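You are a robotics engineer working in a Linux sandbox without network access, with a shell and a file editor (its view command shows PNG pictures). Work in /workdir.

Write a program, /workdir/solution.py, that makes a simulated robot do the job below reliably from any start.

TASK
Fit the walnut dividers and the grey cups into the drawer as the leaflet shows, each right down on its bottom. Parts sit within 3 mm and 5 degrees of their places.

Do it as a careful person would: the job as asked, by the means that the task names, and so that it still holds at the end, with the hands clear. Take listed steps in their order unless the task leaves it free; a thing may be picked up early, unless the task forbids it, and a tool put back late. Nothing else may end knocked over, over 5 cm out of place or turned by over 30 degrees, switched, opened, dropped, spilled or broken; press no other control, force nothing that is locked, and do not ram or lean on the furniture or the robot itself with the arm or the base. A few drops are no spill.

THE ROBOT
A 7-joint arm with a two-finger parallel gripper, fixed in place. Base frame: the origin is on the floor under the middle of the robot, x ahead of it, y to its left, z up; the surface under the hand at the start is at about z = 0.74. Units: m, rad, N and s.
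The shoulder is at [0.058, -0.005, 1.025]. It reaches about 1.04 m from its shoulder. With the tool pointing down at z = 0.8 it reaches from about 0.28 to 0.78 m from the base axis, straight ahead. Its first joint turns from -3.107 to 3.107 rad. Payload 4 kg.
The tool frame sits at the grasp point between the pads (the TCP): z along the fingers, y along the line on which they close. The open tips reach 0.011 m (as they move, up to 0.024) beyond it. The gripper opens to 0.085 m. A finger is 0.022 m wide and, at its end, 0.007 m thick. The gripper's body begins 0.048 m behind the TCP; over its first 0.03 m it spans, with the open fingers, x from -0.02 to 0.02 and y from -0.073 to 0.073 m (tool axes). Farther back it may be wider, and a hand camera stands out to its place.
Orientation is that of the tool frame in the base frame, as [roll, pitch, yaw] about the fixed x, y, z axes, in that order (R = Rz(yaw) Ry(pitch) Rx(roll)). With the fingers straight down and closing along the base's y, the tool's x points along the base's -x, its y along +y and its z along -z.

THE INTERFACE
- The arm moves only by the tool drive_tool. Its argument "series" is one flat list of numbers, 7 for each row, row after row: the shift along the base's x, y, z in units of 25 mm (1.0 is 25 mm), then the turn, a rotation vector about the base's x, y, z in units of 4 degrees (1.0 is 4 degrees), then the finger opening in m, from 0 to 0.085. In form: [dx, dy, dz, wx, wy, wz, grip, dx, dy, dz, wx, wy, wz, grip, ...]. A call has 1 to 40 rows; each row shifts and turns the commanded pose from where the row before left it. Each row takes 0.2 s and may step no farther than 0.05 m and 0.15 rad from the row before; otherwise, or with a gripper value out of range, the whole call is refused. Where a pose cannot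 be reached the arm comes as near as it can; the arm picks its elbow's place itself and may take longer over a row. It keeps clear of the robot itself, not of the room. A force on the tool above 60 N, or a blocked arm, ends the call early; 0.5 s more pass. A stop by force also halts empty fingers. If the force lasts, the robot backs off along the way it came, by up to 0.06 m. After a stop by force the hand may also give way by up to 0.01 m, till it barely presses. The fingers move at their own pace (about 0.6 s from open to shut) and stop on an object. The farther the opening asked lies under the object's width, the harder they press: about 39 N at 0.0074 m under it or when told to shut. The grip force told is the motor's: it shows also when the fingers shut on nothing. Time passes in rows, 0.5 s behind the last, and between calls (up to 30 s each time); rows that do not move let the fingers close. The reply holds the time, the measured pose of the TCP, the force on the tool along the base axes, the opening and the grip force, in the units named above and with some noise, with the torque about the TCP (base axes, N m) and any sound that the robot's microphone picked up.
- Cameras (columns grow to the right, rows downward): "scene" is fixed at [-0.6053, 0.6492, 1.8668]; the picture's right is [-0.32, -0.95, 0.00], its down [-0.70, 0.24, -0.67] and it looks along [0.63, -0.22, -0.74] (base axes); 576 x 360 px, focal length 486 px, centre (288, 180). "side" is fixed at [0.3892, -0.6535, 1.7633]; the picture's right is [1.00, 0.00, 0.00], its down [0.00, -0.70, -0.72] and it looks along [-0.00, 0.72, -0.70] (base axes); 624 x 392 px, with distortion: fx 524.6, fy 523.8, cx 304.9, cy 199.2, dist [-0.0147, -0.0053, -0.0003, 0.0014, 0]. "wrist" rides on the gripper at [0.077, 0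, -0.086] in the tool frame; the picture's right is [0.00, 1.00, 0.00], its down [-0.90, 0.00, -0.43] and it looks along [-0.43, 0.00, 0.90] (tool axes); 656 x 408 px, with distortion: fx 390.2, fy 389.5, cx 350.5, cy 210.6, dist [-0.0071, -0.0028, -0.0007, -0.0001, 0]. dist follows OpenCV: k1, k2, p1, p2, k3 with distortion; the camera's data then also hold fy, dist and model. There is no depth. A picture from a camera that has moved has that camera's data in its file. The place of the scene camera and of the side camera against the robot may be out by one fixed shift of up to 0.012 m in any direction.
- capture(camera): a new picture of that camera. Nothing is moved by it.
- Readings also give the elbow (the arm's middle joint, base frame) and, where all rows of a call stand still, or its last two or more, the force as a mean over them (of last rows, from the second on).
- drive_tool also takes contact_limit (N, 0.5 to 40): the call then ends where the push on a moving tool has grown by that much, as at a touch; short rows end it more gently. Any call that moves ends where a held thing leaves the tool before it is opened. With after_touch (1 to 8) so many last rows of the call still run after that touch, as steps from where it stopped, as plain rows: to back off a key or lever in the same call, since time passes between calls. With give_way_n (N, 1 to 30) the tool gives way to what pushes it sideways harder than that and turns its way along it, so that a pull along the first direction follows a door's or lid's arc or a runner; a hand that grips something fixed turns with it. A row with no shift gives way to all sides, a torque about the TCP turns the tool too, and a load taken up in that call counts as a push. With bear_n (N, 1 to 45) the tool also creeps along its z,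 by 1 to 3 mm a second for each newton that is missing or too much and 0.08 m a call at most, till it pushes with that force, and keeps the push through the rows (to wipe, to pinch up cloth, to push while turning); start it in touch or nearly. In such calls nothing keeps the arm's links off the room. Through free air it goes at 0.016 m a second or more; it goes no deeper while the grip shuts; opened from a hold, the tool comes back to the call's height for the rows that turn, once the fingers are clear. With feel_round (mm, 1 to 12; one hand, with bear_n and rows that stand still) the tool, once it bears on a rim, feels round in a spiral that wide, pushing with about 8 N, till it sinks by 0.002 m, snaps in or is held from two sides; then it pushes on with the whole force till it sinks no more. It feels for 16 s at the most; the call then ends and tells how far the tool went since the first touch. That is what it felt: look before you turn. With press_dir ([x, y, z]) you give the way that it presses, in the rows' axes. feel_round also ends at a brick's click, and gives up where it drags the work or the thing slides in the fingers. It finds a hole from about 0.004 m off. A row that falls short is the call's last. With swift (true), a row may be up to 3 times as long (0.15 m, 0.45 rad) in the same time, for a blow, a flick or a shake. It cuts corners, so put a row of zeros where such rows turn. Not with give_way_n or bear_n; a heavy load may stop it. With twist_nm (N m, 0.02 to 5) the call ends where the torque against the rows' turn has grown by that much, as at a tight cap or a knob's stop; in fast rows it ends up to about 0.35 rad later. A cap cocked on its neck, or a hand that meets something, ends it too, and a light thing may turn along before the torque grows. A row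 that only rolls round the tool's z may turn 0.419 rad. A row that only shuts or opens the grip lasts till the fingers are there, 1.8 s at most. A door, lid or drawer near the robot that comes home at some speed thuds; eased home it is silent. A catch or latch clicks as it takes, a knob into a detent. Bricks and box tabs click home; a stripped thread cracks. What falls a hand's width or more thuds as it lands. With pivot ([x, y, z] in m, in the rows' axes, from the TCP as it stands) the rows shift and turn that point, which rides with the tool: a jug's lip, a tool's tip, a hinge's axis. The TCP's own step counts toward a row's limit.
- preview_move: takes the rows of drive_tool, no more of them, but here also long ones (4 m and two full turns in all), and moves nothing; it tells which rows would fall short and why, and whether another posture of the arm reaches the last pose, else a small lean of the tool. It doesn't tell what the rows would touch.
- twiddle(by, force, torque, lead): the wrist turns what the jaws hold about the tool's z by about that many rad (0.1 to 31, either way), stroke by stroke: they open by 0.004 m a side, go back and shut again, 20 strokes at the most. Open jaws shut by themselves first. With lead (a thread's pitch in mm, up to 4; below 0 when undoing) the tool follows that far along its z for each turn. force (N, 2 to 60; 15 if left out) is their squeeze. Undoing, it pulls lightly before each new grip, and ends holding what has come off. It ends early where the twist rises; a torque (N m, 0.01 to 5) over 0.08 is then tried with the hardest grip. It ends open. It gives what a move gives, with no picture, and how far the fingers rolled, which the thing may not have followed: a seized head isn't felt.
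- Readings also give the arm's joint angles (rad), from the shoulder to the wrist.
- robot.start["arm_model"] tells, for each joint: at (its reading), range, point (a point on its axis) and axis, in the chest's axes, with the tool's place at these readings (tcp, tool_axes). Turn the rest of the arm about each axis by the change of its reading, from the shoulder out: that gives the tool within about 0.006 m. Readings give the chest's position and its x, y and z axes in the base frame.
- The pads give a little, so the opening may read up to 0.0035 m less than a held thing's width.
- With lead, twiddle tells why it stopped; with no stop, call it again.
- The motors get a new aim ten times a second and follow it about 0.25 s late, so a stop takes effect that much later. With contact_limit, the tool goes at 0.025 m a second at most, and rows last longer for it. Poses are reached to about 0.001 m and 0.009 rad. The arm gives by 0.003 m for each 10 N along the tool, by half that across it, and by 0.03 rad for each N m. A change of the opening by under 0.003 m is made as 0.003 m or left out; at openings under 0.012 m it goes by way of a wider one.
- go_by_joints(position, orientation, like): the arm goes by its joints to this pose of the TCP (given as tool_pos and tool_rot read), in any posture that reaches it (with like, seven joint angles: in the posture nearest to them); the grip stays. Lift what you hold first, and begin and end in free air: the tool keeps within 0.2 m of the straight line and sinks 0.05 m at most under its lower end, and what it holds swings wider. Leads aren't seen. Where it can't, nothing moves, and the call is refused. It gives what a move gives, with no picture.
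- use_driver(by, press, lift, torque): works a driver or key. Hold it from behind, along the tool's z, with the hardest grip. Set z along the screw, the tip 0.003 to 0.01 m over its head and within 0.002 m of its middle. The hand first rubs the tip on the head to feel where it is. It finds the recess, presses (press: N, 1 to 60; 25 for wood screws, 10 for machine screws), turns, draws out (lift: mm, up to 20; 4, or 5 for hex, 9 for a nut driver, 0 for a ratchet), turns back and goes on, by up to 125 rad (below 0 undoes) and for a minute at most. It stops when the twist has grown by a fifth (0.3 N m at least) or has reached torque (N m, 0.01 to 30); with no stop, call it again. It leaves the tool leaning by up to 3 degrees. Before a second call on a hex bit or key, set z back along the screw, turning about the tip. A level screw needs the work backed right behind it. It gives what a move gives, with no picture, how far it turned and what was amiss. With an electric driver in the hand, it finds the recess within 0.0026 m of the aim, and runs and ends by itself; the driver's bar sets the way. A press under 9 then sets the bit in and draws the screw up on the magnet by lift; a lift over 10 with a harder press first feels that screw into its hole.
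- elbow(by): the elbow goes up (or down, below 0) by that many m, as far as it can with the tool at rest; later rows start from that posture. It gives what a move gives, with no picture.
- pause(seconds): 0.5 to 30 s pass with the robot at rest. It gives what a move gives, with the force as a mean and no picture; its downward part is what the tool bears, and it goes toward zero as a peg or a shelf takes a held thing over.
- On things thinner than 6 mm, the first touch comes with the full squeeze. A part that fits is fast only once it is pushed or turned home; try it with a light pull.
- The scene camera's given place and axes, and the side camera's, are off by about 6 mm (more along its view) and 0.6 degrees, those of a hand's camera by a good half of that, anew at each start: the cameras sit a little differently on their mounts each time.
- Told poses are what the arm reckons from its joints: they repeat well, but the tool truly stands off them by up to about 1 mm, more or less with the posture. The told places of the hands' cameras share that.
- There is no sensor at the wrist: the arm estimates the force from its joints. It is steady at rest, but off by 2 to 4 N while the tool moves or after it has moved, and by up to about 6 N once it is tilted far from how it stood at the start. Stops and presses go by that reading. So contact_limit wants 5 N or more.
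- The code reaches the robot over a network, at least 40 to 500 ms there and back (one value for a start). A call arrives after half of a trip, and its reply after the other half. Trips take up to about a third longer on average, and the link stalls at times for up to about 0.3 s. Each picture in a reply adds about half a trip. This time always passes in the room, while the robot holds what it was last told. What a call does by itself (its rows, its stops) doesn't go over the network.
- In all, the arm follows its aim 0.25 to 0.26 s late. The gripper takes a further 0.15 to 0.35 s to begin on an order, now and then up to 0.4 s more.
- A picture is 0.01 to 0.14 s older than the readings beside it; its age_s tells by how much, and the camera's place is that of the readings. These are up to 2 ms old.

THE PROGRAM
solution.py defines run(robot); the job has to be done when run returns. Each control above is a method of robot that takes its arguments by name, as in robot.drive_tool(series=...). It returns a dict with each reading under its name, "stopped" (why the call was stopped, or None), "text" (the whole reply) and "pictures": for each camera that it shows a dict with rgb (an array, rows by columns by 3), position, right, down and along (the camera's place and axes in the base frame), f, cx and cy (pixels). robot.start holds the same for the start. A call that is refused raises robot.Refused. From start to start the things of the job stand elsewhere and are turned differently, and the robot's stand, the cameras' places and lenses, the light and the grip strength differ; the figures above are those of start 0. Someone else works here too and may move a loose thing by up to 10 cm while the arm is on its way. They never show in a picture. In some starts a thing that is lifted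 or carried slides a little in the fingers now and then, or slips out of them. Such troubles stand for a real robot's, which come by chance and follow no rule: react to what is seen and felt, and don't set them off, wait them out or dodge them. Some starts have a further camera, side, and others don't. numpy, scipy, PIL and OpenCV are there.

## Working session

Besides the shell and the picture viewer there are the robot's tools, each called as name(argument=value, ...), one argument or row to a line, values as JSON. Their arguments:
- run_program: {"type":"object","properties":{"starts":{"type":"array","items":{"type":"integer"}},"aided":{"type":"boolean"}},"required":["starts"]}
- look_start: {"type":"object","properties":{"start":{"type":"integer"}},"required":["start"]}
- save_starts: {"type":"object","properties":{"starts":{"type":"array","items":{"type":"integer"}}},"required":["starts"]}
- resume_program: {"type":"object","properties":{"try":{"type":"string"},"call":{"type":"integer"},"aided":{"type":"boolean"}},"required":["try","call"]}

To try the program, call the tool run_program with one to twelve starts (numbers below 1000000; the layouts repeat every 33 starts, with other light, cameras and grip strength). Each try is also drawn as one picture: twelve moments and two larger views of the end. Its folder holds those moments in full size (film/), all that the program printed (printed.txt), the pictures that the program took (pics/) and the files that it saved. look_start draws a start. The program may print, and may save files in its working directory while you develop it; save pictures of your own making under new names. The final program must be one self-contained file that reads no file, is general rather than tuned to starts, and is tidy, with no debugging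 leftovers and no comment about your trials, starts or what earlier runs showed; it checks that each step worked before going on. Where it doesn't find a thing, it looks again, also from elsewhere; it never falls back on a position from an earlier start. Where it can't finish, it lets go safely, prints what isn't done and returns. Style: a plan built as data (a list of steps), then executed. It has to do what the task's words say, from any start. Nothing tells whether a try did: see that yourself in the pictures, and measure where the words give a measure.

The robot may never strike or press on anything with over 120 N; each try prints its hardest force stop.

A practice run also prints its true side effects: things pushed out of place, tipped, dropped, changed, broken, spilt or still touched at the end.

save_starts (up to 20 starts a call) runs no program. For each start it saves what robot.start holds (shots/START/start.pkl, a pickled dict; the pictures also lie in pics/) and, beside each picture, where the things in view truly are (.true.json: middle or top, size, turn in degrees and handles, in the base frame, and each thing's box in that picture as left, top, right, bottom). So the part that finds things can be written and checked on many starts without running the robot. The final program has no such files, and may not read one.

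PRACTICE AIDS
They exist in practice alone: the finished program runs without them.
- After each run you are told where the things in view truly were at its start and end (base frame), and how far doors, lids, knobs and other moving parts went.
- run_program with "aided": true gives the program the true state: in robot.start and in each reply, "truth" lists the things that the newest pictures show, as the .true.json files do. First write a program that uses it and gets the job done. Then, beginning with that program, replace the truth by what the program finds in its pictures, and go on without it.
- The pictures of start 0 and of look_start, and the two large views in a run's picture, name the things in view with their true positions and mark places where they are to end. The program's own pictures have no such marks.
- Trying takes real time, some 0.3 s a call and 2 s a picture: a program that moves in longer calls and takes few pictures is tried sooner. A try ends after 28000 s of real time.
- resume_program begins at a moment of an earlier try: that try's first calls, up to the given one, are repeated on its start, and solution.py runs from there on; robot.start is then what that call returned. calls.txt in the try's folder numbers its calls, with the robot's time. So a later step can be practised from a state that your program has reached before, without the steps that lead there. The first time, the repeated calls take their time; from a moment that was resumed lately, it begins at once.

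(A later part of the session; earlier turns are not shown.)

```bash
cd /workdir; cat src/p2_vision.py
```

```text
# ---------------------------------------------------------------------------------- pictures

def ramp(values, low, high):
    return np.clip((values - low) / (high - low), 0, 1).astype(np.float32)


def camera_pose(picture):
    T = pose(*picture["position"])
    T[:3, :3] = Rotation.from_matrix(np.c_[picture["right"], picture["down"], picture["along"]]).as_matrix()
    return T


class View:
    """A picture with its camera. For the hand camera, the fingers are masked out."""

    def __init__(self, picture, tool=None, mount=None, opening=None):
        self.image = cv2.GaussianBlur(np.asarray(picture["rgb"], np.float32), (0, 0), 0.7)
        self.camera = camera_pose(picture) if tool is None else tool @ mount
        self.focal = np.array([picture["f"], picture.get("fy", picture["f"])])
        self.centre = np.array([picture["cx"], picture["cy"]]) - 0.5
        self.lens = np.asarray(picture.get("dist", np.zeros(5)), float)
        self.tool, self.opening = tool, opening
        self.free = np.ones(self.image.shape[:2], np.uint8)
        if tool is not None:
            for box in finger_boxes(opening):
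                outline = cv2.convexHull(self.project(carry(tool, lattice(*box))).round().astype(np.int32))
                cv2.fillConvexPoly(self.free, outline, 0)
        self.free = cv2.erode(self.free, np.ones((9, 9), np.uint8), borderValue=0)

    def project(self, points):
        seen = carry(inv(self.camera), points)
        x, y = np.clip(seen[:, :2] / np.maximum(seen[:, 2:], MM), -2, 2).T
        k1, k2, p1, p2, k3 = self.lens
        r = np.minimum(x * x + y * y, 2)
        bend = 1 + r * (k1 + r * (k2 + r * k3))
        return self.centre + self.focal * np.c_[x * bend + 2 * p1 * x * y + p2 * (r + 2 * x * x),
                                                y * bend + 2 * p2 * x * y + p1 * (r + 2 * y * y)]

    def shows(self, points, bodies=()):
        """Which of the points are in the picture, behind neither a finger nor one of the bodies."""
        shown = self.read(self.free, points) > 0
        for solid, T in bodies:
            shown[shown] = ~solid.hides(carry(inv(T), self.camera[:3, 3]), carry(inv(T), points[shown]))
        return shown

    def rays(self):
        """The directions of every fourth pixel, rows by columns by 3."""
        rows, columns = (np.arange(1.5, size, 4) for size in self.free.shape)
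        matrix = np.r_[np.c_[np.diag(self.focal), self.centre], [[0, 0, 1]]]
        flat = cv2.undistortPoints(lattice(rows, columns)[:, None, ::-1].copy(), matrix, self.lens)[:, 0]
        rays = np.c_[flat, np.ones(len(flat))] @ self.camera[:3, :3].T
        return (rays / norm(rays, axis=1)[:, None]).reshape(len(rows), -1, 3)

    def ranges(self, bodies):
        """How far those rays run before they meet one of the bodies."""
        rays = self.rays()
        hits = [solid.entry(carry(inv(T), self.camera[:3, 3]), rays.reshape(-1, 3) @ T[:3, :3]) for solid, T in bodies]
        return np.min(hits + [np.full(rays[..., 0].size, 9.0)], axis=0).reshape(rays.shape[:2])

    def read(self, layer, points):
        pixels = (self.project(points) + 0.5) * layer.shape[1] / self.free.shape[1]
        pixels = np.clip(pixels.astype(int), 0, np.array(layer.shape[1::-1]) - 1)
        return layer[pixels[:, 1], pixels[:, 0]]

    def layer(self, name):
        """How much each pixel looks like walnut, pale wood or the dark inside of a cup: 0 to 1."""
        logs = np.log(self.image + 6)
        red, yellow, light = logs[..., 0] - logs[..., 1], logs[..., 1] - logs[..., 2], self.image[..., 1]
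        grey = (abs(red) < 0.12) & (abs(yellow) < 0.1) & (light > 90)
        if grey.mean() > 0.05:
            red, yellow = red - np.median(red[grey]), yellow - np.median(yellow[grey])
            light = light / np.percentile(light[grey], 30)
        else:
            light = light / 160
        walnut = ramp(red - 0.45 * yellow, 0.05, 0.13) * ramp(yellow, 0.0, 0.08)
        if name == "walnut":
            return walnut
        if name == "walnut top":
            return walnut * ramp(light, -0.6, 0.8)
        if name == "pale":
            return ramp(yellow, 0.04, 0.12) * ramp(red, -0.04, 0.0) * (1 - walnut)
        return ramp(light, 0.75, 0.3) * ramp(red, 0.16, 0.08) * ramp(yellow, 0.2, 0.1)

    def edge_offsets(self, pixels, normals, reach):
        """How far along its normal the nearest clear edge is from each pixel, and its contrast."""
        steps = np.arange(-reach - 1, reach + 1.25, 0.5)
        profile = 0
        for aside in (-1.5, 0, 1.5):
            at = (pixels + aside * normals[:, ::-1] * (1, -1))[:, None] + steps[:, None] * normals[:, None]
            profile = profile + cv2.remap(self.image, at.astype(np.float32), None, cv2.INTER_CUBIC,
                                          borderMode=cv2.BORDER_REPLICATE) / 3
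        slope = norm(profile[:, 2:] - profile[:, :-2], axis=2)
        before, here, after, steps = slope[:, :-2], slope[:, 1:-1], slope[:, 2:], steps[2:-2]
        peaks = here * ((here >= before) & (here > after))
        best = np.arange(len(pixels)), (np.sqrt(peaks) * np.exp(-(steps / reach) ** 2)).argmax(1)
        fine = 0.25 * (before - after)[best] / np.minimum((before - 2 * here + after)[best], -1e-6)
        return steps[best[1]] + np.clip(fine, -0.5, 0.5), peaks[best]


# ---------------------------------------------------------------- fitting shapes to pictures

Fit = namedtuple("Fit", "pose match count information")


def outline(view, solid, T, others=()):
    """The visible edge points of a body, with their pixels, normals and edge numbers."""
    ends = view.project(carry(T, solid.edges.reshape(-1, 3))).reshape(-1, 2, 2)
    lengths = norm(ends[:, 1] - ends[:, 0], axis=1)
    points, along, edge = solid.edge_points(np.clip(lengths / 3.5, 0, 30 + lengths / 10).astype(int))
    shown = view.shows(carry(T, points), [(solid, T), *others])
    points, along, edge = points[shown], along[shown], edge[shown]
    pixels = view.project(carry(T, points))
    ahead = view.project(carry(T, points + along * MM)) - pixels
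    normals = ahead[:, ::-1] * (-1, 1) / np.maximum(norm(ahead, axis=1), 1e-9)[:, None]

    eye = carry(inv(T), view.camera[:3, 3])
    aside = np.cross(points - eye, along)
    aside *= 0.02 * MM / np.maximum(norm(aside, axis=1), 1e-9)[:, None]
    outer = ~(solid.hides(eye, eye + 3 * (points + aside - eye)) & solid.hides(eye, eye + 3 * (points - aside - eye)))
    clear = np.ones(len(points), bool)
    a, b = cKDTree(pixels).query_pairs(4, output_type="ndarray").T
    gaps = abs(((pixels[a] - pixels[b]) * normals[a]).sum(1))
    crowded = (edge[a] != edge[b]) & (abs((normals[a] * normals[b]).sum(1)) > 0.8) & (0.3 < gaps) & (gaps < 3)
    for one, other in ((a, b), (b, a)):
        clear[one[crowded & (outer[other] | ~outer[one])]] = False
    return points[clear], pixels[clear], normals[clear], edge[clear]


def fit(views, solid, guess, doubt, others=(), reaches=(6, 4, 3, 2, 2), start=None, pivot=np.eye(4)):
    """Moves a body till its edges lie on the pictures' edges.

    doubt: how far the guess may be off along and about the axes of the body's pivot, in mm and degrees.
    The match is the share of the visible edges that have an edge of the picture on them.
    """
    prior = np.diag((np.array(doubt) * np.repeat([MM, DEG], 3)) ** -2.0)
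    placed = lambda six: guess @ about(pivot, twist(six))
    six = np.zeros(6) if start is None else untwist(inv(guess @ pivot) @ start @ pivot)
    match, count, information = 0.0, 0, np.zeros((6, 6))
    for reach in reaches:
        slopes, gaps, weights, edges = [], [], [], []
        for number, view in enumerate(views):
            points, pixels, normals, edge = outline(view, solid, placed(six), others)
            if len(points):
                offsets, contrast = view.edge_offsets(pixels, normals, reach)
                moved = [view.project(carry(placed(six + d), points)) for d in 1e-5 * np.eye(6)]
                slopes.append(np.stack([((m - pixels) * normals).sum(1) / 1e-5 for m in moved], 1))
                gaps.append(offsets)
                weights.append(ramp(contrast, 2.5, 9))
                edges.append(edge + number * len(solid.edges))
        if not slopes:
            return Fit(guess, 0.0, 0, information)
        slopes, gaps, weights, edges = map(np.concatenate, (slopes, gaps, weights, edges))
        members = np.unique(edges)[:, None] == edges
        both, step = np.c_[slopes, gaps], np.zeros(6)
        for width in np.array([1.5, 1, 0.7, 0.5, 0.5, 0.5]) * reach / 1.3:
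            # Each point is off by its own noise, and each edge as a whole by its bevel and blur.
            trust = weights / (1 + ((gaps - slopes @ step) / width) ** 2) ** 2 / 0.5 ** 2
            sums = (members * trust) @ both
            normal = (both.T * trust) @ both - (sums.T / (members @ trust + 0.25 ** -2)) @ sums
            information = normal[:6, :6]
            step = np.linalg.solve(information + prior, normal[:6, 6] - prior @ six)
        six = six + step
        match = np.average((abs(gaps - slopes @ step) < 1) & (weights > 0.15), weights=np.bincount(edges)[edges] ** -0.5)
        count = len(gaps)
    return Fit(placed(six), float(match), count, information)


def search(views, solid, guess, doubt, others=(), span=6 * MM, pivot=np.eye(4)):
    """The best of several fits that start from places round the guess."""
    trials = [fit(views, solid, guess, doubt, others, (7, 5, 3), guess @ pose(x, y), pivot)
              for x, y in lattice((0, -span, span), (0, -span, span))]
    return fit(views, solid, guess, doubt, others, (3, 2, 2), max(trials, key=lambda f: f.match).pose, pivot)


def calibrate(views, fits):
    """The correction to the camera's seat on the hand, and the drawer's pose, from the drawer seen from several sides."""
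    def misfit(x):
        drawer = fits[0].pose @ twist(x[6:])
        terms = [x[:6] / np.repeat([5 * MM, 0.5 * DEG], 3), drawer[2, :2] / (0.05 * DEG),
                 [(drawer[2, 3] - TABLE_Z) / (0.7 * MM)]]
        for view, found in zip(views, fits):
            in_camera = inv(view.camera) @ found.pose
            own = inv(found.information + np.eye(6))
            move = np.stack([untwist(about(in_camera, twist(d))) / 1e-6 for d in 1e-6 * np.eye(6)], 1)
            spread = move @ own @ move.T + np.diag(np.repeat([0.4 * MM, 0.05 * DEG], 3) ** 2)
            error = untwist(inv(view.camera @ twist(x[:6])) @ drawer @ inv(in_camera))
            terms.append(np.linalg.solve(np.linalg.cholesky(spread), error))
        return np.concatenate(terms)

    x = least_squares(misfit, np.zeros(12), x_scale=MM, loss="soft_l1", f_scale=2).x
    return twist(x[:6]), fits[0].pose @ twist(x[6:])


# ----------------------------------------------------------------------- searching the table

class Chart:
    """A map of the table from above, on which several views are laid over each other."""

    def __init__(self, views, frame, xs, ys, cell):
        self.views, self.frame, self.cell = views, frame, cell
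        self.xs, self.ys = np.arange(*xs, cell), np.arange(*ys, cell)

    def agreed(self, name, height, bodies=(), least=2):
        """The lowest value that any view has of each point at this height; 0 where too few views show it."""
        points = carry(self.frame, lattice(self.xs, self.ys, [height]))
        lowest, counts = np.ones(len(points), np.float32), np.zeros(len(points), int)
        for view in self.views:
            shown = view.shows(points, bodies)
            lowest[shown] = np.minimum(lowest[shown], view.read(view.layer(name), points[shown]))
            counts += shown
        return (lowest * (counts >= least)).reshape(len(self.xs), len(self.ys))

    def sample(self, layer, points):
        cells = (carry(inv(self.frame), points)[:, :2] - (self.xs[0], self.ys[0])) / self.cell
        return map_coordinates(layer, cells.T, order=1)

    def score(self, layer, patches, yaw):
        """At each cell, the weighted sum of the layer's means over patches (weight, boxes in mm)."""
        half = int(max(np.hypot(*np.abs(np.reshape(b, (2, 2))).max(1)) for _, boxes in patches for b in boxes)
                   * MM / self.cell) + 1
        offsets = np.arange(-half, half + 1) * self.cell / MM
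        x, y = carry(pose(yaw=-yaw), lattice(offsets, offsets, [0])).T[:2]
        soft = self.cell / MM
        kernel = 0
        for weight, boxes in patches:
            cover = sum(ramp(np.minimum.reduce([x - x0, x1 - x, y - y0, y1 - y]), -soft / 2, soft / 2)
                        for x0, x1, y0, y1 in boxes)
            kernel = kernel + weight * cover / cover.sum()
        return cv2.filter2D(layer, -1, kernel.reshape(len(offsets), -1), borderType=cv2.BORDER_CONSTANT)

    def peaks(self, terms, yaws, least, apart):
        """Score and pose of the places where the (layer, patches) terms add up best."""
        best, turn = np.full((len(self.xs), len(self.ys)), -9, np.float32), 0
        for yaw in yaws:
            total = sum(self.score(layer, patches, yaw) for layer, patches in terms)
            best, turn = np.maximum(best, total), np.where(total > best, yaw, turn)
        found = []
        while best.max() > least and len(found) < 100:
            i, j = np.unravel_index(best.argmax(), best.shape)
            found.append((best[i, j], self.frame @ pose(self.xs[i], self.ys[j], 0, turn[i, j])))
            best[np.hypot(self.xs[:, None] - self.xs[i], self.ys - self.ys[j]) < apart] = -9
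        return found


def frame_boxes(x, y, width):
    """The four sides of a rectangle's border, from its inner half-sizes."""
    return [(-x, x, y, y + width), (-x, x, -y - width, -y), (x, x + width, -y, y), (-x - width, -x, -y, y)]


def spot_drawer(views):
    """The rough pose of the best match for a pale rim with a walnut front, or None."""
    chart = Chart(views, pose(z=TABLE_Z), (-0.3, 1.0), (-0.9, 0.9), 5 * MM)
    rim = [(1, frame_boxes(195, 99, 12)), (-1, [(-140, 140, -45, 45)]), (-0.5, frame_boxes(213, 117, 10))]
    front = [(0.7, [(207, 226, -120, 120)]), (-0.3, [(232, 245, -120, 120)])]
    terms = [(chart.agreed("pale", WALL, least=1), rim), (chart.agreed("walnut", FRONT - 5 * MM, least=1), front)]
    found = chart.peaks(terms, np.arange(0, 360, 3) * DEG, 0.5, 0.2)
    return next((T for _, T in found if 0.25 < norm(T[:2, 3] - SHOULDER[:2]) < 0.8), None)


def trace(chart, layer, T, least):
    """Pose and length of the straight strip of a layer that runs through about this pose."""
    along, strips = np.arange(-200, 201) * 2 * MM, []
    for turn in np.arange(-7, 7.1, 0.5) * DEG:
        line = T @ pose(yaw=turn)
        profile = chart.sample(layer, carry(line, lattice(along, (-MM, MM), [0]))).reshape(-1, 2).mean(1)
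        pieces, _ = label(binary_closing(profile > least, np.ones(7)))
        piece = (pieces == pieces[200]) & (pieces > 0)
        if piece.any():
            strips.append((profile[piece].sum(), line @ pose(along[piece].mean()), np.ptp(along[piece])))
    return max(strips, key=lambda strip: strip[0], default=(0, T, 0))[1:]


def notches_ahead(views, T):
    """A long divider's pose with x toward its notches: they are dark where its grooves leave a bright web."""
    def brightness(way):
        points = carry(way, lattice((65, 67, 131, 133), (-1, 0, 1), (44,)) * MM)
        return np.concatenate([v.read(v.image, points)[v.shows(points), 1] for v in views]).mean()

    return min(T, T @ pose(yaw=np.pi), key=brightness)


def nearest_views(views, solid, T):
    corners = carry(T, lattice(*solid.bounds))
    return sorted(views, key=lambda v: norm(v.camera[:3, 3] - T[:3, 3]) - v.shows(corners).sum())[:3]


def surroundings(views, drawer):
    """A chart of the table, and which of its cells lie outside the drawer."""
    chart = Chart(views, drawer, (-0.7, 0.64), (-0.22, 0.4), 2 * MM)
    x, y = chart.xs[:, None], chart.ys
    return chart, (abs(x - 0.012) > 0.224) | (abs(y) > 0.114 + 0.018 * (x > 0.19))


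def spot_parts(views, drawer):
    """The dividers and cups that stand round the drawer."""
    chart, outside = surroundings(views, drawer)
    tops, hollows = chart.agreed("walnut top", 8 * MM + PLATE) * outside, chart.agreed("dark", 56 * MM) * outside
    ridge = [(1, [(-28, 28, -2, 2)]), (-1, [(-28, 28, 8, 12), (-28, 28, -12, -8)])]
    square = [(1, [(-24, 24, -24, 24)]), (-1, frame_boxes(30, 30, 6))]
    rough = [Part("cup", T) for _, T in chart.peaks([(hollows, square)], np.arange(0, 90, 3) * DEG, 0.45, 0.05)]
    for score, T in chart.peaks([(tops, ridge)], np.arange(0, 180, 5) * DEG, 0.12, 0.025):
        if all(KINDS[p.kind].solid.distance(carry(inv(p.pose), T[None, :3, 3] + [0, 0, 0.02])) > 0.012 for p in rough):
            T, length = trace(chart, tops, T, 0.3 * score)
            rough += [Part(name, raised(T, kind.foot)) for name, kind in KINDS.items()
                      if name != "cup" and abs(length - kind.solid.size[0]) < 20 * MM]
    found = []
    for part in rough:
        solid = KINDS[part.kind].solid
        others = [(DRAWER, drawer)] + shapes(p for p in rough if p is not part)
        near = nearest_views(views, solid, part.pose)
        best = fit(near, solid, part.pose, (4, 3, 0.5, 0.2, 0.2, 3), others, (5, 4, 3, 2, 2))
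        if best.match > (0.35 if part.kind == "cup" else 0.6):
            found.append(Part(part.kind, notches_ahead(near, best.pose) if part.kind == "long divider" else best.pose))
    return found


def spot_blocks(views, drawer, parts):
    """The slotted blocks, each named after the dividers that it takes."""
    chart, outside = surroundings(views, drawer)
    tops, found = chart.agreed("pale", 22 * MM, shapes(parts), 1) * outside, []
    for name, (solid, _, count) in BLOCKS.items():
        x, y = solid.bounds[:2, 1] / MM
        patches = [(1, [(-x, x, -y, y)]), (-1, frame_boxes(x + 2, y + 2, 8))]
        fits = [fit(nearest_views(views, solid, T), solid, T, (5, 5, 0.3, 0.1, 0.1, 4),
                    [(DRAWER, drawer)] + shapes(parts), (7, 5, 4, 3, 2, 2))
                for _, T in chart.peaks([(tops, patches)], np.arange(0, 180, 4) * DEG, 0.3, 0.06)[:8]
                if all(norm(T[:2, 3] - block.pose[:2, 3]) > 0.065 for block in found)]
        found += [Part(name, f.pose) for f in sorted(fits, key=lambda f: -f.match)[:count] if f.match > 0.6]
    return found


WORK_AREA = np.array([(-0.64, -0.17), (0.6, 0.3)])      # round the drawer


def spot_fallen(views, drawer, name, bodies, alike, hint=None):
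    """The fit of a part that lies or leans anyhow, or None.

    Its silhouette has to cover the pixels of its colour that the bodies of like colour leave unexplained.
    """
    solid, random = KINDS[name].solid, np.random.default_rng(0)
    maps, strays = [], []
    for view in views:
        eye, rays = view.camera[:3, 3], view.rays()
        on_table = carry(inv(drawer), eye + rays * (TABLE_Z - eye[2]) / rays[..., 2:])[..., :2]
        inside = ((WORK_AREA[0] < on_table) & (on_table < WORK_AREA[1])).all(2)
        colour, free = (cv2.resize(layer.astype(np.float32), rays.shape[1::-1], interpolation=cv2.INTER_AREA)
                        for layer in (view.layer("dark" if name == "cup" else "walnut"), view.free))
        unexplained = inside & (minimum_filter(view.ranges(alike), 3) > 2)
        value = np.minimum(2 * colour - 1, unexplained) * (free > 0.99)
        maps.append((view, value, view.ranges(bodies)))
        spots = rays[minimum_filter(value, 2) > 0.3]
        if len(spots):
            pairs = spots[random.integers(len(spots), size=(len(spots) // 2 + 100, 2))]
            strays.append(eye + pairs * (TABLE_Z + random.uniform(0, 0.07, (len(pairs), 1, 1)) - eye[2]) / pairs[..., 2:])
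    if not strays:
        return None

    faces = np.eye(3)[random.choice(3, 300, p=1 / solid.size / sum(1 / solid.size))] * random.choice((-1, 1), (300, 1))
    skin = np.where(faces, faces / 2, random.uniform(-0.5, 0.5, faces.shape)) * solid.size

    def cover(middles, turns):
        points, normals = (np.einsum("nij,mj->nmi", turns.as_matrix(), v) for v in (skin, faces))
        points = points + middles[:, None]
        total = -10.0 * (points[..., 2] < TABLE_Z - 2 * MM).sum(1)
        for view, value, ranges in maps:
            near = view.shows(middles) | view.shows(points[:, 0])
            rays, flat = view.camera[:3, 3] - points[near], points[near].reshape(-1, 3)
            lengths = norm(rays, axis=2)
            facing = np.maximum((rays * normals[near]).sum(2), 0) / lengths
            shown = lengths < view.read(ranges, flat).reshape(lengths.shape) + 3 * MM
            if name == "cup":                       # only its upright sides are darker than the table
                facing *= 1 - abs(normals[near, :, 2])
            total[near] += (facing * shown * view.read(value, flat).reshape(lengths.shape)).sum(1)
        return total

    pairs = random.permutation(np.concatenate(strays))[:3000]
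    middles, along = pairs.mean(1), pairs[:, 1] - pairs[:, 0]
    turns = Rotation.from_euler("xz", np.c_[random.uniform(0, np.pi, len(pairs)), np.arctan2(along[:, 1], along[:, 0])])
    for spread in np.geomspace(1, 0.06, 30):
        best = np.resize(np.argsort(-cover(middles, turns))[:60], 420)
        steps = spread * random.normal(size=(420, 6)) * (np.arange(420) >= 60)[:, None] * random.random((420, 1))
        middles = middles[best] + turns[best].apply(steps[:, :3] * (0.01 + 0.1 * solid.size))
        turns = turns[best] * Rotation.from_rotvec(steps[:, 3:] * 0.03 / solid.size[[2, 0, 0]])

    centre = pose(*solid.middle)
    guesses = [twist(np.r_[middles[0], (turns[0] * flip).as_rotvec()]) @ pose(along) @ inv(centre)
               for flip in Rotation.create_group("T" if name == "cup" else "D2")
               for along in ((0, -0.01, 0.01, -0.02, 0.02) if name == "long divider" else [0])]
    near = nearest_views(views, solid, guesses[0])
    fits = [fit(near, solid, guess, (4, 4, 4, 8, 4, 4), bodies, (7, 5, 3, 2), pivot=centre)
            for guess in guesses + [hint] * (hint is not None)]
    found = fit(near, solid, max(fits, key=lambda f: f.match).pose, (4, 4, 4, 8, 4, 4), bodies, (3, 2, 2), pivot=centre)
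    note("fallen", name, found.match, found.count, cover(middles[:1], turns[:1]), untwist(inv(drawer) @ found.pose @ centre) / U)
    return found
```

```bash
cd /workdir; cat src/p3_arm.py
```

```text
# ----------------------------------------------------------------------------------- the arm

CARRY = 0.91                # a height of the TCP at which a held part clears the drawer


class Trouble(Exception):
    """A step did not work."""


def azimuth(T):
    return np.arctan2(*(T[:2, 3] - SHOULDER[:2])[::-1])


def heading(T):
    """The tool's turn about the vertical, whatever its lean."""
    _, _, z, w = Rotation.from_matrix((T @ inv(FINGERS_DOWN))[:3, :3]).as_quat()
    return 2 * np.arctan2(z, w)


def roll(T):
    """About what the last joint reads at this pose."""
    return wrap(heading(T) - azimuth(T))


def stretch(T):
    """From the shoulder to the wrist at this pose of the tool."""
    return norm(carry(T, WRIST) - SHOULDER)


def wrist_angles(T):
    """About what the last two joints read at this pose, with the elbow straight up."""
    wrist, far = carry(T, WRIST), min(stretch(T), UPPER_ARM + FOREARM - MM)
    dip = np.arccos((FOREARM ** 2 + far ** 2 - UPPER_ARM ** 2) / (2 * FOREARM * far))
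    forearm = pose(yaw=azimuth(pose(*wrist))) @ pitched(dip + np.arccos((wrist[2] - SHOULDER[2]) / stretch(T)))
    x, y, z = (inv(forearm) @ T)[2, :3]
    return np.arccos(z), roll(T) + wrap(np.arctan2(y, x) - roll(T))


def leaned(T, point, angle):
    """The pose turned about a point, so that the wrist comes toward the robot."""
    return about(pose(*point, azimuth(pose(*point))), pitched(-angle)) @ T


def within_reach(T, point, limit=0.72, nearest=0.0):
    """The pose, leaned about a point no more than it takes to have the wrist neither too far nor too near."""
    def excess(option):
        return max(0, stretch(option) - limit, nearest - norm((carry(option, WRIST) - SHOULDER)[:2]))

    way = 1 if stretch(T) > limit else -1
    return min((leaned(T, point, way * angle) for angle in np.arange(0, 60, 0.5) * DEG), key=excess) if excess(T) else T


def between(a, b, share):
    T = np.eye(4)
    T[:3, :3] = twist(untwist(b @ inv(a)) * share)[:3, :3] @ a[:3, :3]
    T[:3, 3] = a[:3, 3] + share * (b[:3, 3] - a[:3, 3])
    return T


def difference(a, b):
    """The shift and the turn, in the base's axes, that lead from pose a to pose b."""
    return np.r_[b[:3, 3] - a[:3, 3], untwist(b @ inv(a))[3:]]


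def rows_for(a, b, step):
    change = difference(a, b)
    return int(np.ceil(max(norm(change[:3]) / step, norm(change[3:]) / 0.13, 1e-6)))


class Arm:
    """Moves the tool to poses, and keeps track of the pose that the arm was last told."""

    def __init__(self, robot):
        self.robot = robot
        self.read(robot.start)
        self.aim, self.grip = self.tool, WIDE_OPEN
        self.mount = inv(self.tool) @ camera_pose(robot.start["pictures"]["wrist"])

    def read(self, reply):
        self.tool = pose(*reply["tool_pos"])
        self.tool[:3, :3] = Rotation.from_euler("xyz", reply["tool_rot"]).as_matrix()
        self.force, self.squeeze = np.array(reply["wrist_force"]), reply["grasp_force"]
        self.opening, self.joints = reply["opening"], reply["joint angles"]
        self.short = next((reply[name] for name in reply if name.startswith("out of reach")), None)
        self.stopped = reply["stopped"] or self.short

    def drive(self, poses, **options):
        """One row for each pose. Tells whether all of them ran."""
        swings = 0
        while poses:
            way = [self.aim] + poses[:40]
            series = [float(v) for a, b in zip(way, way[1:])
                      for v in (*difference(a, b) / np.repeat([25 * MM, 4 * DEG], 3), self.grip)]
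            self.read(self.robot.drive_tool(series=series, **options))
            if not self.stopped:
                self.aim, poses = way[-1], poses[40:]
                continue
            row = int(np.clip(int((re.findall(r"row (\d+)", self.stopped) or [1])[0]), 1, len(way) - 1))
            self.aim = self.tool
            if "row's line" in self.stopped:
                line, gone = way[row][:3, 3] - way[row - 1][:3, 3], self.tool[:3, 3] - way[row - 1][:3, 3]
                self.aim = between(way[row - 1], way[row], np.clip(gone @ line / (line @ line + 1e-12), 0, 1))
                self.aim[2, 3] = self.tool[2, 3]
            cramped = "robot's body" in self.stopped
            if not (cramped or self.short) or swings == 4:
                return False
            swings += 1
            self.read(self.robot.elbow(by=-0.04 if cramped and self.joints[2] * self.joints[0] < 0 else 0.1))
            self.aim = self.tool
            poses = self.rows_to(way[row], 0.02) + poses[row:]
        return True

    def glide(self, poses):
        """Drives through free air and comes to rest."""
        if not self.drive(poses + poses[-1:]):
            raise Trouble(f"the arm was stopped on its way: {self.stopped}")

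    def anchor(self, like=None):
        """Tells the arm its aim as a whole pose, since stops leave the sum of the rows in doubt."""
        angles = Rotation.from_matrix(self.aim[:3, :3]).as_euler("xyz")
        with suppress(self.robot.Refused):
            self.read(self.robot.go_by_joints(position=self.aim[:3, 3].tolist(), orientation=angles.tolist(),
                                              like=like or self.joints))

    def set_elbow(self, target):
        """Keeps the elbow from drifting aside, and leans it away from the mast for work on the far left."""
        side, (_, shoulder, swing, elbow, _, wrist, last) = azimuth(self.aim), self.joints
        lean = float(np.clip(max(side, azimuth(target)) - 60 * DEG, 0, 0.6))
        if abs(swing + lean) > 0.3 or shoulder < 0:
            self.travel(raised(self.aim, max(0, CARRY - self.aim[2, 3])))
            self.anchor([side - lean, abs(shoulder), -lean, elbow, 0, wrist, last + wrap(roll(self.aim) - last)])

    def rows_to(self, target, step):
        count = rows_for(self.aim, target, step)
        return [between(self.aim, target, (n + 1) / count) for n in range(count)]

    def line(self, target, step=0.025, rest=0, **options):
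        return self.drive(self.rows_to(target, step) + [target] * rest, **options)

        self.grip = opening
        self.drive([self.aim] * 2)

    def travel(self, target, height=0.0, step=0.04):
        """Rises to the height, swings round the robot without winding up the wrist, and comes down."""
        ends = [raised(T, max(0, height - T[2, 3])) for T in (self.aim, target)]
        ends = [T if stretch(T) < 0.728 else within_reach(T, T[:3, 3], 0.728) for T in ends]
        rolls = [self.joints[6] + wrap(roll(ends[0]) - self.joints[6]), roll(ends[1])]
        polar = np.array([[azimuth(T), norm(T[:2, 3] - SHOULDER[:2]), T[2, 3], r] for T, r in zip(ends, rolls)])
        leans = [pose(yaw=-heading(T)) @ T for T in ends]
        fine = [between(self.aim, ends[0], s) for s in np.linspace(0, 1, 20)]
        for share in np.linspace(0, 1, 200):
            side, radius, z, turn = polar[0] + share * (polar[1] - polar[0])
            T = pose(yaw=side + turn) @ between(*leans, share)
            T[:3, 3] = SHOULDER[0] + radius * np.cos(side), SHOULDER[1] + radius * np.sin(side), z
            fine.append(T)
        fine += [between(ends[1], target, s) for s in np.linspace(0, 1, 20)]
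        changes = np.array([difference(a, b) for a, b in zip(fine, fine[1:])])
        way = np.r_[0, np.cumsum(np.maximum(norm(changes[:, :3], axis=1) / step, norm(changes[:, 3:], axis=1) / 0.14))]
        count = int(way[-1]) + 3
        speeds = np.minimum.reduce([np.ones(count), np.arange(1, count + 1) / 3, np.arange(count, 0, -1) / 3])
        marks = np.interp(np.cumsum(speeds) / speeds.sum() * way[-1], way, np.arange(len(fine)))
        poses = [between(fine[int(m)], fine[min(int(m) + 1, len(fine) - 1)], m % 1) for m in marks[:-1]]
        self.glide(poses + [target])

    def viewpoint(self, point, distance, like, up=8 * DEG):
        """The tool's pose, turned like the given one, for a picture that has the point so far up."""
        T = pose(*-like[:3, 3]) @ like
        T[:3, 3] = point - carry(T @ self.mount, distance * np.array([0, -np.sin(up), np.cos(up)]))
        return within_reach(T, point, 0.70, 0.36)

    def look(self):
        return View(self.robot.capture(camera="wrist")["pictures"]["wrist"], self.tool, self.mount, self.opening)

    def look_from(self, target):
        self.set_elbow(target)
        try:
            self.travel(target, CARRY)
        except Trouble:
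            if not self.short:
                raise
        return self.look()
```

```bash
cd /workdir; sed -n 1,380p src/p4_job.py
```

```text
# -------------------------------------------------------------------------- choosing a grasp

# grip: the tool's pose in the part's frame; goal: the part's next pose; spare: how far over the goal it is let go
Grasp = namedtuple("Grasp", "cost part grip goal spare", defaults=[0.0])


def seat_of(step, turn=0):
    return pose(step.x * MM, step.y * MM, FLOOR, (step.turn + turn) * DEG)


def width_of(kind, grip):
    return abs(grip[:3, 1]) @ np.ptp(KINDS[kind].solid.bounds, axis=1)


def jaws(part, grip):
    """The openings for going round a part, holding it and letting it go."""
    width = width_of(part.kind, grip)
    if width < 0.02:
        scooping = abs((part.pose @ grip)[2, 1]) > 0.9
        return 40 * MM if scooping else width + 8 * MM, 0.0, width + 8 * MM
    return tuple(width + np.array((14, -3, 6) if part.kind == "cup" else (10, -8, 6)) * MM)


def descent(across):
    """The steepest way down for fingers that close along this line."""
    way = across * across[2] - (0, 0, 1)
    return way / norm(way)


def has_room(tool, openings, bodies, margin=2.5 * MM):
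    """Whether the hand keeps clear of the bodies. Its tips may come very near to what is under them."""
    return all(gap(carry(raised(tool, 2 * MM), hand_points(opening)), bodies) > margin for opening in openings)


def apart_from(bodies, part, catalogue=KINDS):
    return [(solid, T) for solid, T in bodies
            if solid is not catalogue[part.kind].solid or norm(T[:3, 3] - part.pose[:3, 3]) > 10 * MM]


def grip_on(kind, side, tilt, bite):
    """The tool's pose in the part's frame, with the camera toward one side and tilted up on it."""
    tips = KINDS[kind].solid.bounds[2, 1] - bite * MM + 11 * MM * abs(np.sin(tilt))
    at_tips = pose(z=tips, yaw=side * DEG) @ pitched(-tilt) @ FINGERS_DOWN
    return at_tips @ pose(z=-tip_reach(width_of(kind, at_tips)))


def seating_grasps(step, part, drawer):
    """Grasps by the faces that take a standing part to its place. The fingers cannot follow a cup into its cell."""
    kind = KINDS[step.kind]
    for own in (0, 90) if step.kind == "cup" else (0,):
        turned = part._replace(pose=part.pose @ pose(yaw=own * DEG))
        for side, tilt, bite in lattice((0, 180), np.arange(-20, 51, 2) * DEG, kind.bites):
            grip = grip_on(step.kind, side, tilt, bite)
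            cost = abs(tilt) + max(0, -tilt) + 0.2 * DEG * (25 - bite) ** 1.5
            spare = (bite - 12) * MM if step.kind == "cup" else 0.0
            for turn in kind.turns:
                seat = drawer @ seat_of(step, turn)
                if stretch(raised(seat @ grip, spare + 0.1)) < 0.724:
                    yield Grasp(cost, turned, grip, seat, spare)


def loose_grips(part, bodies, tilts=range(-50, 71, 5)):
    """Cost and grip for the ways to take a part from above, however it lies, each as deep as there is room for."""
    solid, others = KINDS[part.kind].solid, apart_from(bodies, part)
    for axis, side in lattice((0, 1) if part.kind == "cup" else (0, 1, 2), (1, -1)):
        across, width = side * part.pose[:3, axis], solid.size[axis]
        if width > 0.07 or abs(across[2]) > 0.75:
            continue
        down, top = descent(across), np.eye(4)
        inset = 1 / max(2 * abs(down @ part.pose[:3, :3]) / solid.size)
        top[:3] = np.c_[np.cross(across, down), across, down, carry(part.pose, solid.middle) - inset * down]
        for tilt, along in lattice(tilts, (0, -12, 12)) * (DEG, MM):
            for depth in np.array([24, 18, 14, 11, 9, 8, 7, 6, 5, 4]) * MM:
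                tips = top @ pose(along, 0, depth - 11 * MM * abs(np.sin(tilt))) @ pitched(tilt)
                tool = tips @ pose(z=-tip_reach(width))
                grip = inv(part.pose) @ tool
                if has_room(tool, [width], others) and has_room(tool, jaws(part, grip)[:1], bodies):
                    yield 2 * abs(across[2]) + abs(along) / 0.03 + 6 * MM / depth, part, grip
                    break


def on_the_front(kind, y):
    """A divider's pose in the drawer's frame when it lies flat on the walnut front, its top edge jutting inward."""
    return pose(BOARD.bounds[0, 0] + 4 * MM + PLATE / 2, y, FRONT + KINDS[kind].solid.size[1] / 2, -np.pi / 2) @ rolled(np.pi / 2)


def scooping_grips(part, drawer):
    """Grips by the faces on a divider that lies on the front. The lower finger tips it up as they shut."""
    off = inv(drawer @ on_the_front(part.kind, 0)) @ part.pose
    if off[2, 2] > 0.99 and norm(off[1:3, 3]) < 5 * MM:
        tipped = part._replace(pose=about(drawer @ pose(BOARD.bounds[0, 1], 0, FRONT), pitched(22 * DEG)) @ part.pose)
        for side, tilt in lattice((0, 180), (0, 20 * DEG, 40 * DEG)):
            yield tilt, tipped, grip_on(part.kind, side, tilt, 17)


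def righting_grasps(part, places, drawer, bodies):
    """Grasps that stand a part up in one of the places, or else lay a divider on the front for a better grip."""
    solid, others = KINDS[part.kind].solid, apart_from(bodies, part)
    turns = [pose(yaw=turn * DEG) for turn in {180, *KINDS[part.kind].turns}]
    if part.kind == "short divider":
        turns += [turn @ about(pose(*solid.middle), rolled(np.pi)) for turn in turns]
    goals, scoops = [(0.0, place) for place in places], list(scooping_grips(part, drawer))
    if part.kind != "cup" and not scoops:
        goals += [(4 - 5 * y, drawer @ on_the_front(part.kind, y)) for y in (0.04, 0, -0.04)]
    goals = [(cost, goal @ turn) for cost, goal in goals for turn in turns
             if gap(carry(raised(goal, 3 * MM), solid.rim), others) > 0.3 * MM]

    def stoop(tool):
        """The cost of the tool's lean. The wrist keeps clear of the robot, and over what has been looked at."""
        wrist = carry(tool, WRIST)
        x, y, _ = carry(inv(drawer), wrist)
        allowed = norm((wrist - SHOULDER)[:2]) > 0.27 and WORK_AREA[0, 0] < x < WORK_AREA[1, 0] and y < WORK_AREA[1, 1]
        near_mast = max(0, azimuth(pose(*wrist)) - 85 * DEG)
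        return 2 + 2 * tool[2, 2] + 20 * near_mast ** 2 if allowed and tool[2, 2] < -0.3 else np.inf

    for cost, taken, grip in [*loose_grips(part, bodies), *scoops]:
        for extra, goal in goals:
            if abs((goal @ grip)[2, 1]) < 0.1:
                yield Grasp(cost + extra + stoop(taken.pose @ grip) + stoop(goal @ grip), taken, grip, goal)


def strain(tool):
    """The cost of a pose to the arm. It may lean a little to make up for a lack of reach."""
    short = max(0, stretch(raised(tool, 20 * MM)) - 0.724)
    if short > 25 * MM or stretch(tool) < 0.3:
        return np.inf
    bend, spin = wrist_angles(tool)
    turn = max(abs(spin), abs(roll(tool)))
    if bend > 110 * DEG or turn > 165 * DEG:
        return np.inf
    return short / MM * 3 * DEG + 0.03 * turn + 5 * max(0, turn - 150 * DEG)


def choose_grasp(grasps, bodies):
    """The easiest of the grasps that have reach and room at both ends of the way, or None."""
    options = []
    for grasp in grasps:
        taking, leaving = grasp.part.pose @ grasp.grip, raised(grasp.goal @ grasp.grip, grasp.spare)
        cost = grasp.cost + strain(taking) + strain(leaving) + 0.2 * stretch(taking)
        if cost < np.inf:
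            options.append((cost, grasp, taking, leaving))
    for _, grasp, taking, leaving in sorted(options, key=lambda option: option[0]):
        (wide, _, free), width = jaws(grasp.part, grasp.grip), width_of(grasp.part.kind, grasp.grip)
        others = apart_from(bodies, grasp.part)
        if has_room(leaving, (free, width), others, 1.5 * MM) and has_room(taking, [wide], others):
            return grasp
    return None


def fingertips_on(spot, yaw, shifts, bodies):
    """The pose of the shut hand on a spot, turned so that it has room to make these shifts, or None."""
    tools = [pose(*spot, yaw + turn * DEG) @ FINGERS_DOWN @ pose(z=-tip_reach(0)) for turn in (0, 90, 180, 270)]
    return next((tool for tool in sorted(tools, key=strain) if all(
        strain(T) < np.inf and has_room(T, [0], bodies) for T in (pose(*shift) @ tool for shift in shifts))), None)


def choose_drag(part, bodies, blocks):
    """The tool's pose and its shifts that draw a divider to where the fingers have room round it, or None.

    An empty block in the way is shoved ahead by the divider, which then comes back a little.
    """
    solid, middle = KINDS[part.kind].solid, carry(part.pose, KINDS[part.kind].solid.middle)
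    firm, rim = apart_from(bodies, part), carry(raised(part.pose, 3 * MM), solid.rim)
    level = rim[:, 2].min() - 3 * MM + solid.size[1] / 2
    flat = pose(*middle[:2], level, yaw_of(part.pose)) @ rolled(np.pi / 2) @ pose(*-solid.middle)

    def shove(block, T, way):
        points = carry(raised(T, 2 * MM), solid.rim)
        return next(s for s in np.arange(0, 1, 4 * MM) if gap(points - s * way, [block]) > 0)

    options = []
    for turn in np.arange(0, 360, 22.5) * DEG:
        way = pose(yaw=yaw_of(flat) + turn)[:3, 0]
        for distance in np.arange(8, 130, 8) * MM:
            if gap(rim + distance * way, firm) < 0.3 * MM:
                break
            for beyond in (0, 17 * MM):
                shoves = [shove(block, pose(*(distance + beyond) * way) @ flat, way) for block in blocks]
                options.append((distance + beyond + 4 * sum(shoves), way, distance, beyond, shoves))
    for _, way, distance, beyond, shoves in sorted(options, key=lambda option: option[0])[:300]:
        after = firm + [(block, pose(*s * way) @ T) for (block, T), s in zip(blocks, shoves)]
        moved = part._replace(pose=pose(*(distance - 3 * MM) * way) @ flat)
        if any(strain(moved.pose @ grip) < np.inf for _, _, grip in loose_grips(moved, after, [0])):
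            shifts = [0 * way, (distance + beyond + 5 * MM) * way] + [(distance - 4 * MM) * way] * (beyond > 0)
            tool = fingertips_on(middle + (0, 0, solid.size[1] / 2), yaw_of(flat), shifts, firm)
            if tool is not None and has_room(tool, [0], blocks):
                return tool, shifts
    return None


# ------------------------------------------------------------------------ a part in the hand

class Load:
    """A part in the fingers. It may slide down in them, and it swivels easily about their tips."""

    SLIDES = (0.3, 1.5, 8, 0.1, 0.3, 0.4), [pose(z=-depth * MM) for depth in (0, 4, 8, 12, 16)]
    SWIVELS = (0.3, 1, 0.3, 0.1, 8, 0.4), [pitched(angle * DEG) for angle in (0, -4, 4, -8, 8)]

    def __init__(self, grasp, held, home):
        self.grasp, self.home, self.kind = grasp, home, grasp.part.kind
        self.solid = KINDS[self.kind].solid
        self.half = self.solid.bounds[0, 1]
        self.held = self.seen = held        # in the tool frame: as reckoned, and as the last picture had it
        self.slid = 0.0

    def tips(self):
        return pose(*carry(inv(self.seen), (0, 0, 0.02)))

    def moved(self, T, change):
        return T @ about(self.tips(), change)

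    def compare(self, view, motions, others=()):
        """Which of these motions since the last picture fits this one best: its match, and its shift and turn."""
        (doubt, starts), guess, pivot = motions, view.tool @ self.seen, self.tips()
        fits = [fit([view], self.solid, guess, doubt, others, (7, 5, 3, 2, 2), self.moved(guess, start), pivot)
                for start in starts]
        found = max(fits, key=lambda f: f.match + 0.05 * (f is fits[0]))
        return found.match, untwist(inv(guess @ pivot) @ found.pose @ pivot)

    def slide(self, depth):
        self.slid += depth
        self.held = self.held @ pose(z=-depth)

    def check(self, view):
        """Takes in a slide since the grasp. Tells how far beside the middle of the fingers the part appears."""
        match, change = self.compare(view, self.SLIDES)
        note("   hand", match, change / U)
        if match < 0.75 * KINDS[self.kind].match or change[2] > 4 * MM:
            raise Trouble(f"the {self.kind} does not sit in the fingers as it was taken")
        self.held = self.moved(self.held, pose(yaw=change[5]))
        if change[2] < -3 * MM:
            self.slide(-change[2] - 0.7 * MM)
        self.seen = self.moved(self.seen, twist(change))
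        aside = self.seen[1, 3] - self.held[1, 3]
        self.seen = pose(y=-aside) @ self.seen
        return aside

    def settle(self, view):
        """Takes in how the part has moved since a grasp of any sort."""
        _, across, ahead = self.grasp.grip[:3, :3].T
        if width_of(self.kind, self.grasp.grip) < 0.02 and ahead[2] < -0.5:
            depth = -self.compare(view, self.SLIDES)[1][2]
            return self.slide(depth * (depth > 3 * MM))
        starts = [twist(np.r_[ahead * depth * MM, across * angle * DEG]) for depth, angle in lattice((0, 6, 12), (0, -10, 10))]
        match, change = self.compare(view, ((3, 3, 3, 5, 5, 5), starts))
        note("   settle", match, change / U)
        if match > 0.6:
            self.held = self.seen = self.moved(self.seen, twist(change))

    def follow(self, view, others):
        """Takes in a slide or a swivel since the last picture."""
        (match, swivel), (rival, slide) = (self.compare(view, m, others) for m in (self.SWIVELS, self.SLIDES))
        note("   follow", match, swivel[4] / DEG, rival, slide[2] / MM)
        if slide[2] < -2 * MM and rival > match - 0.03 and (rival > match + 0.05 or abs(swivel[4]) > 1.5 * DEG):
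            self.slide(-slide[2])
            self.seen = self.moved(self.seen, twist(slide))
            if rival < match + 0.05:
                raise Trouble(f"the {self.kind} has moved in the fingers")
        else:
            self.held = self.moved(self.held, pitched(swivel[4]))
            self.seen = self.moved(self.seen, twist(swivel))


GENTLE = 7                  # N
# Where to try next if a part does not go in: mm away from the end that was held up, and mm across.
OFFSETS = [(0, 0), (0.7, 0), (0.3, 0.8), (0.3, -0.8), (1.5, 0), (0.7, 1.5), (0.7, -1.5)]
RUB = [(0, 0), (1, 0), (1, 1), (0, 1), (-1, 1), (-1, 0), (-1, -1), (0, -1), (1, -1), (0, 0),
       (-1, 1), (-1, -1), (0, 0), (1, 1), (0, 0)]


def ledges(step):
    """The heights of a part's bottom at which it has to slip into grooves, notches or a cell."""
    if step.kind == "long divider":
        return [WALL]
    if step.kind == "crossbar":
        return [WALL, FLOOR + PLATE / 2]
    return [WALL, FLOOR + PLATE] if step.y or step.kind == "cup" else [FLOOR + PLATE]


class Insertion:
    """Lowers the part in hand into its place, ledge by ledge."""

    def __init__(self, job, step):
        self.job, self.arm, self.load = job, job.arm, job.load
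        self.seat, self.ledges = inv(job.drawer) @ job.load.grasp.goal, ledges(step)
        self.margin = 4 * MM + self.load.half * DEG         # above a ledge, the part is clear of it
        self.depth = 3 * MM + self.load.half * 3 * DEG      # below it, an end that is held up shows
        self.inward = -np.sign(step.y) * self.seat[1, :2] * (step.kind == "short divider")
        self.shift = np.zeros(2)
        self.steer_by_load()

    def steer_by_load(self):
        self.unslid = self.load.held @ pose(z=self.load.slid)

    def at(self, height, aside=(0, 0), yaw=0):
        """The tool's pose that has the part's bottom at this height over the table."""
        part = pose(*(self.shift + aside), height - FLOOR + self.load.slid, yaw)
        return self.job.drawer @ self.seat @ part @ inv(self.unslid)

    def offset(self):
        return untwist(inv(self.job.drawer @ self.seat) @ self.arm.tool @ self.load.held)

    def ends(self):
        bottom = [(-self.load.half, 0, 0), (self.load.half, 0, 0)]
        return carry(inv(self.job.drawer) @ self.arm.tool @ self.load.held, bottom)[:, 2]

    def height(self):
        return self.ends().mean()

    def see_drawer(self, view):
        found = fit([view], self.job.filled, self.job.drawer, (2, 2, 0.5, 0.05, 0.05, 0.3),
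                    [(self.load.solid, view.tool @ self.load.seen)], pivot=pose(*self.seat[:2, 3], WALL))
        note("   drawer", found.match, untwist(inv(self.job.drawer @ self.seat) @ found.pose @ self.seat) / U, "ends", self.ends() / MM, true_part(self.arm.tool @ self.load.held))
        if found.match > 0.55:
            self.job.drawer = found.pose
        return found.match > 0.55

    def approach(self):
        for _ in range(3):
            self.arm.travel(self.at(FRONT + self.margin + 2 * MM), CARRY)
            view = self.arm.look()
            self.arm.mount = pose(y=-self.load.check(view)) @ self.arm.mount
            view.camera = view.tool @ self.arm.mount
            if self.see_drawer(view):
                return
            self.job.find_drawer()
        raise Trouble("the drawer is not where it was")

    def line_up(self, height):
        """Over the place. The wrist ignores small turns, so it is brought to its heading by larger ones."""
        self.steer_by_load()
        self.arm.glide(self.arm.rows_to(self.at(height), 0.015))
        self.arm.anchor()
        for kick in (1.2, -1.5, 1.8, -2.1, 2.4, -2.7):
            note("   settle", self.offset() / U)
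            if abs(self.offset()[5]) * self.load.half < 0.4 * MM:
                break
            self.arm.glide([self.at(height, yaw=kick * DEG), self.at(height)])

    def push(self, ledge, below):
        """Down past a ledge. Once one end is in, a long part swings a little so that the other finds its groove."""
        start = min(ledge + self.margin, self.height())
        rows = self.arm.rows_to(self.at(start), 5 * MM)
        rows += [self.at(height) for height in np.arange(start, below - 3 * MM, -1.5 * MM)[1:]]
        for n, height in enumerate(np.arange(below - 4 * MM, below - self.depth, -MM)):
            rows.append(self.at(height, yaw=(1, 0, -1, 0)[n % 4] * DEG * (self.load.half > 0.05)))
        free = self.arm.drive(rows + [self.at(below - self.depth)], contact_limit=GENTLE)
        note("  push", ledge / MM, self.shift / MM, free, self.offset() / U, self.arm.force)
        if not free and ledge != self.ledges[0]:
            pressed = self.height() - 3 * MM
            self.arm.drive([self.at(pressed, 1.5 * MM * np.array(aside)) for aside in RUB])
            note("  rub", pressed / MM, self.offset() / U, self.arm.force)
            if self.height() < pressed + MM:
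                free = self.arm.line(self.at(below - self.depth), 1.5 * MM, contact_limit=GENTLE)
                note("  push on", free, self.offset() / U, self.arm.force)

    def clear(self, ledge):
        """Gets both ends past a ledge. A picture may make too much of a slide, so a slid part goes deeper."""
        first, held_up = ledge == self.ledges[0], 0
        base = 0.6 * MM * self.inward if first else self.shift
        for away, across in OFFSETS:
            self.shift = base + np.array([-held_up * away, across]) * MM
            if first:
                self.line_up(ledge + self.margin)
            below = ledge - min(self.load.slid, 4 * MM)
            self.push(ledge, below)
            view = self.arm.look()
            self.load.follow(view, [(self.job.filled, self.job.drawer)])
            self.see_drawer(view)
            if self.ends().max() < below - self.depth / 2 - 0.5 * MM:
                self.shift = self.shift - 0.6 * MM * self.inward * first
                return
            slope = np.diff(self.ends())[0]
            held_up = np.sign(slope) * (abs(slope) > self.depth / 2)
            swivel = abs(untwist(inv(self.unslid) @ self.load.held)[4])
            note("  FAILED", ledge / MM, "swivel", swivel / DEG, "held up", held_up)
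            if first:
                self.arm.line(raised(self.arm.aim, ledge + self.margin - self.ends().min()), 6 * MM)
```

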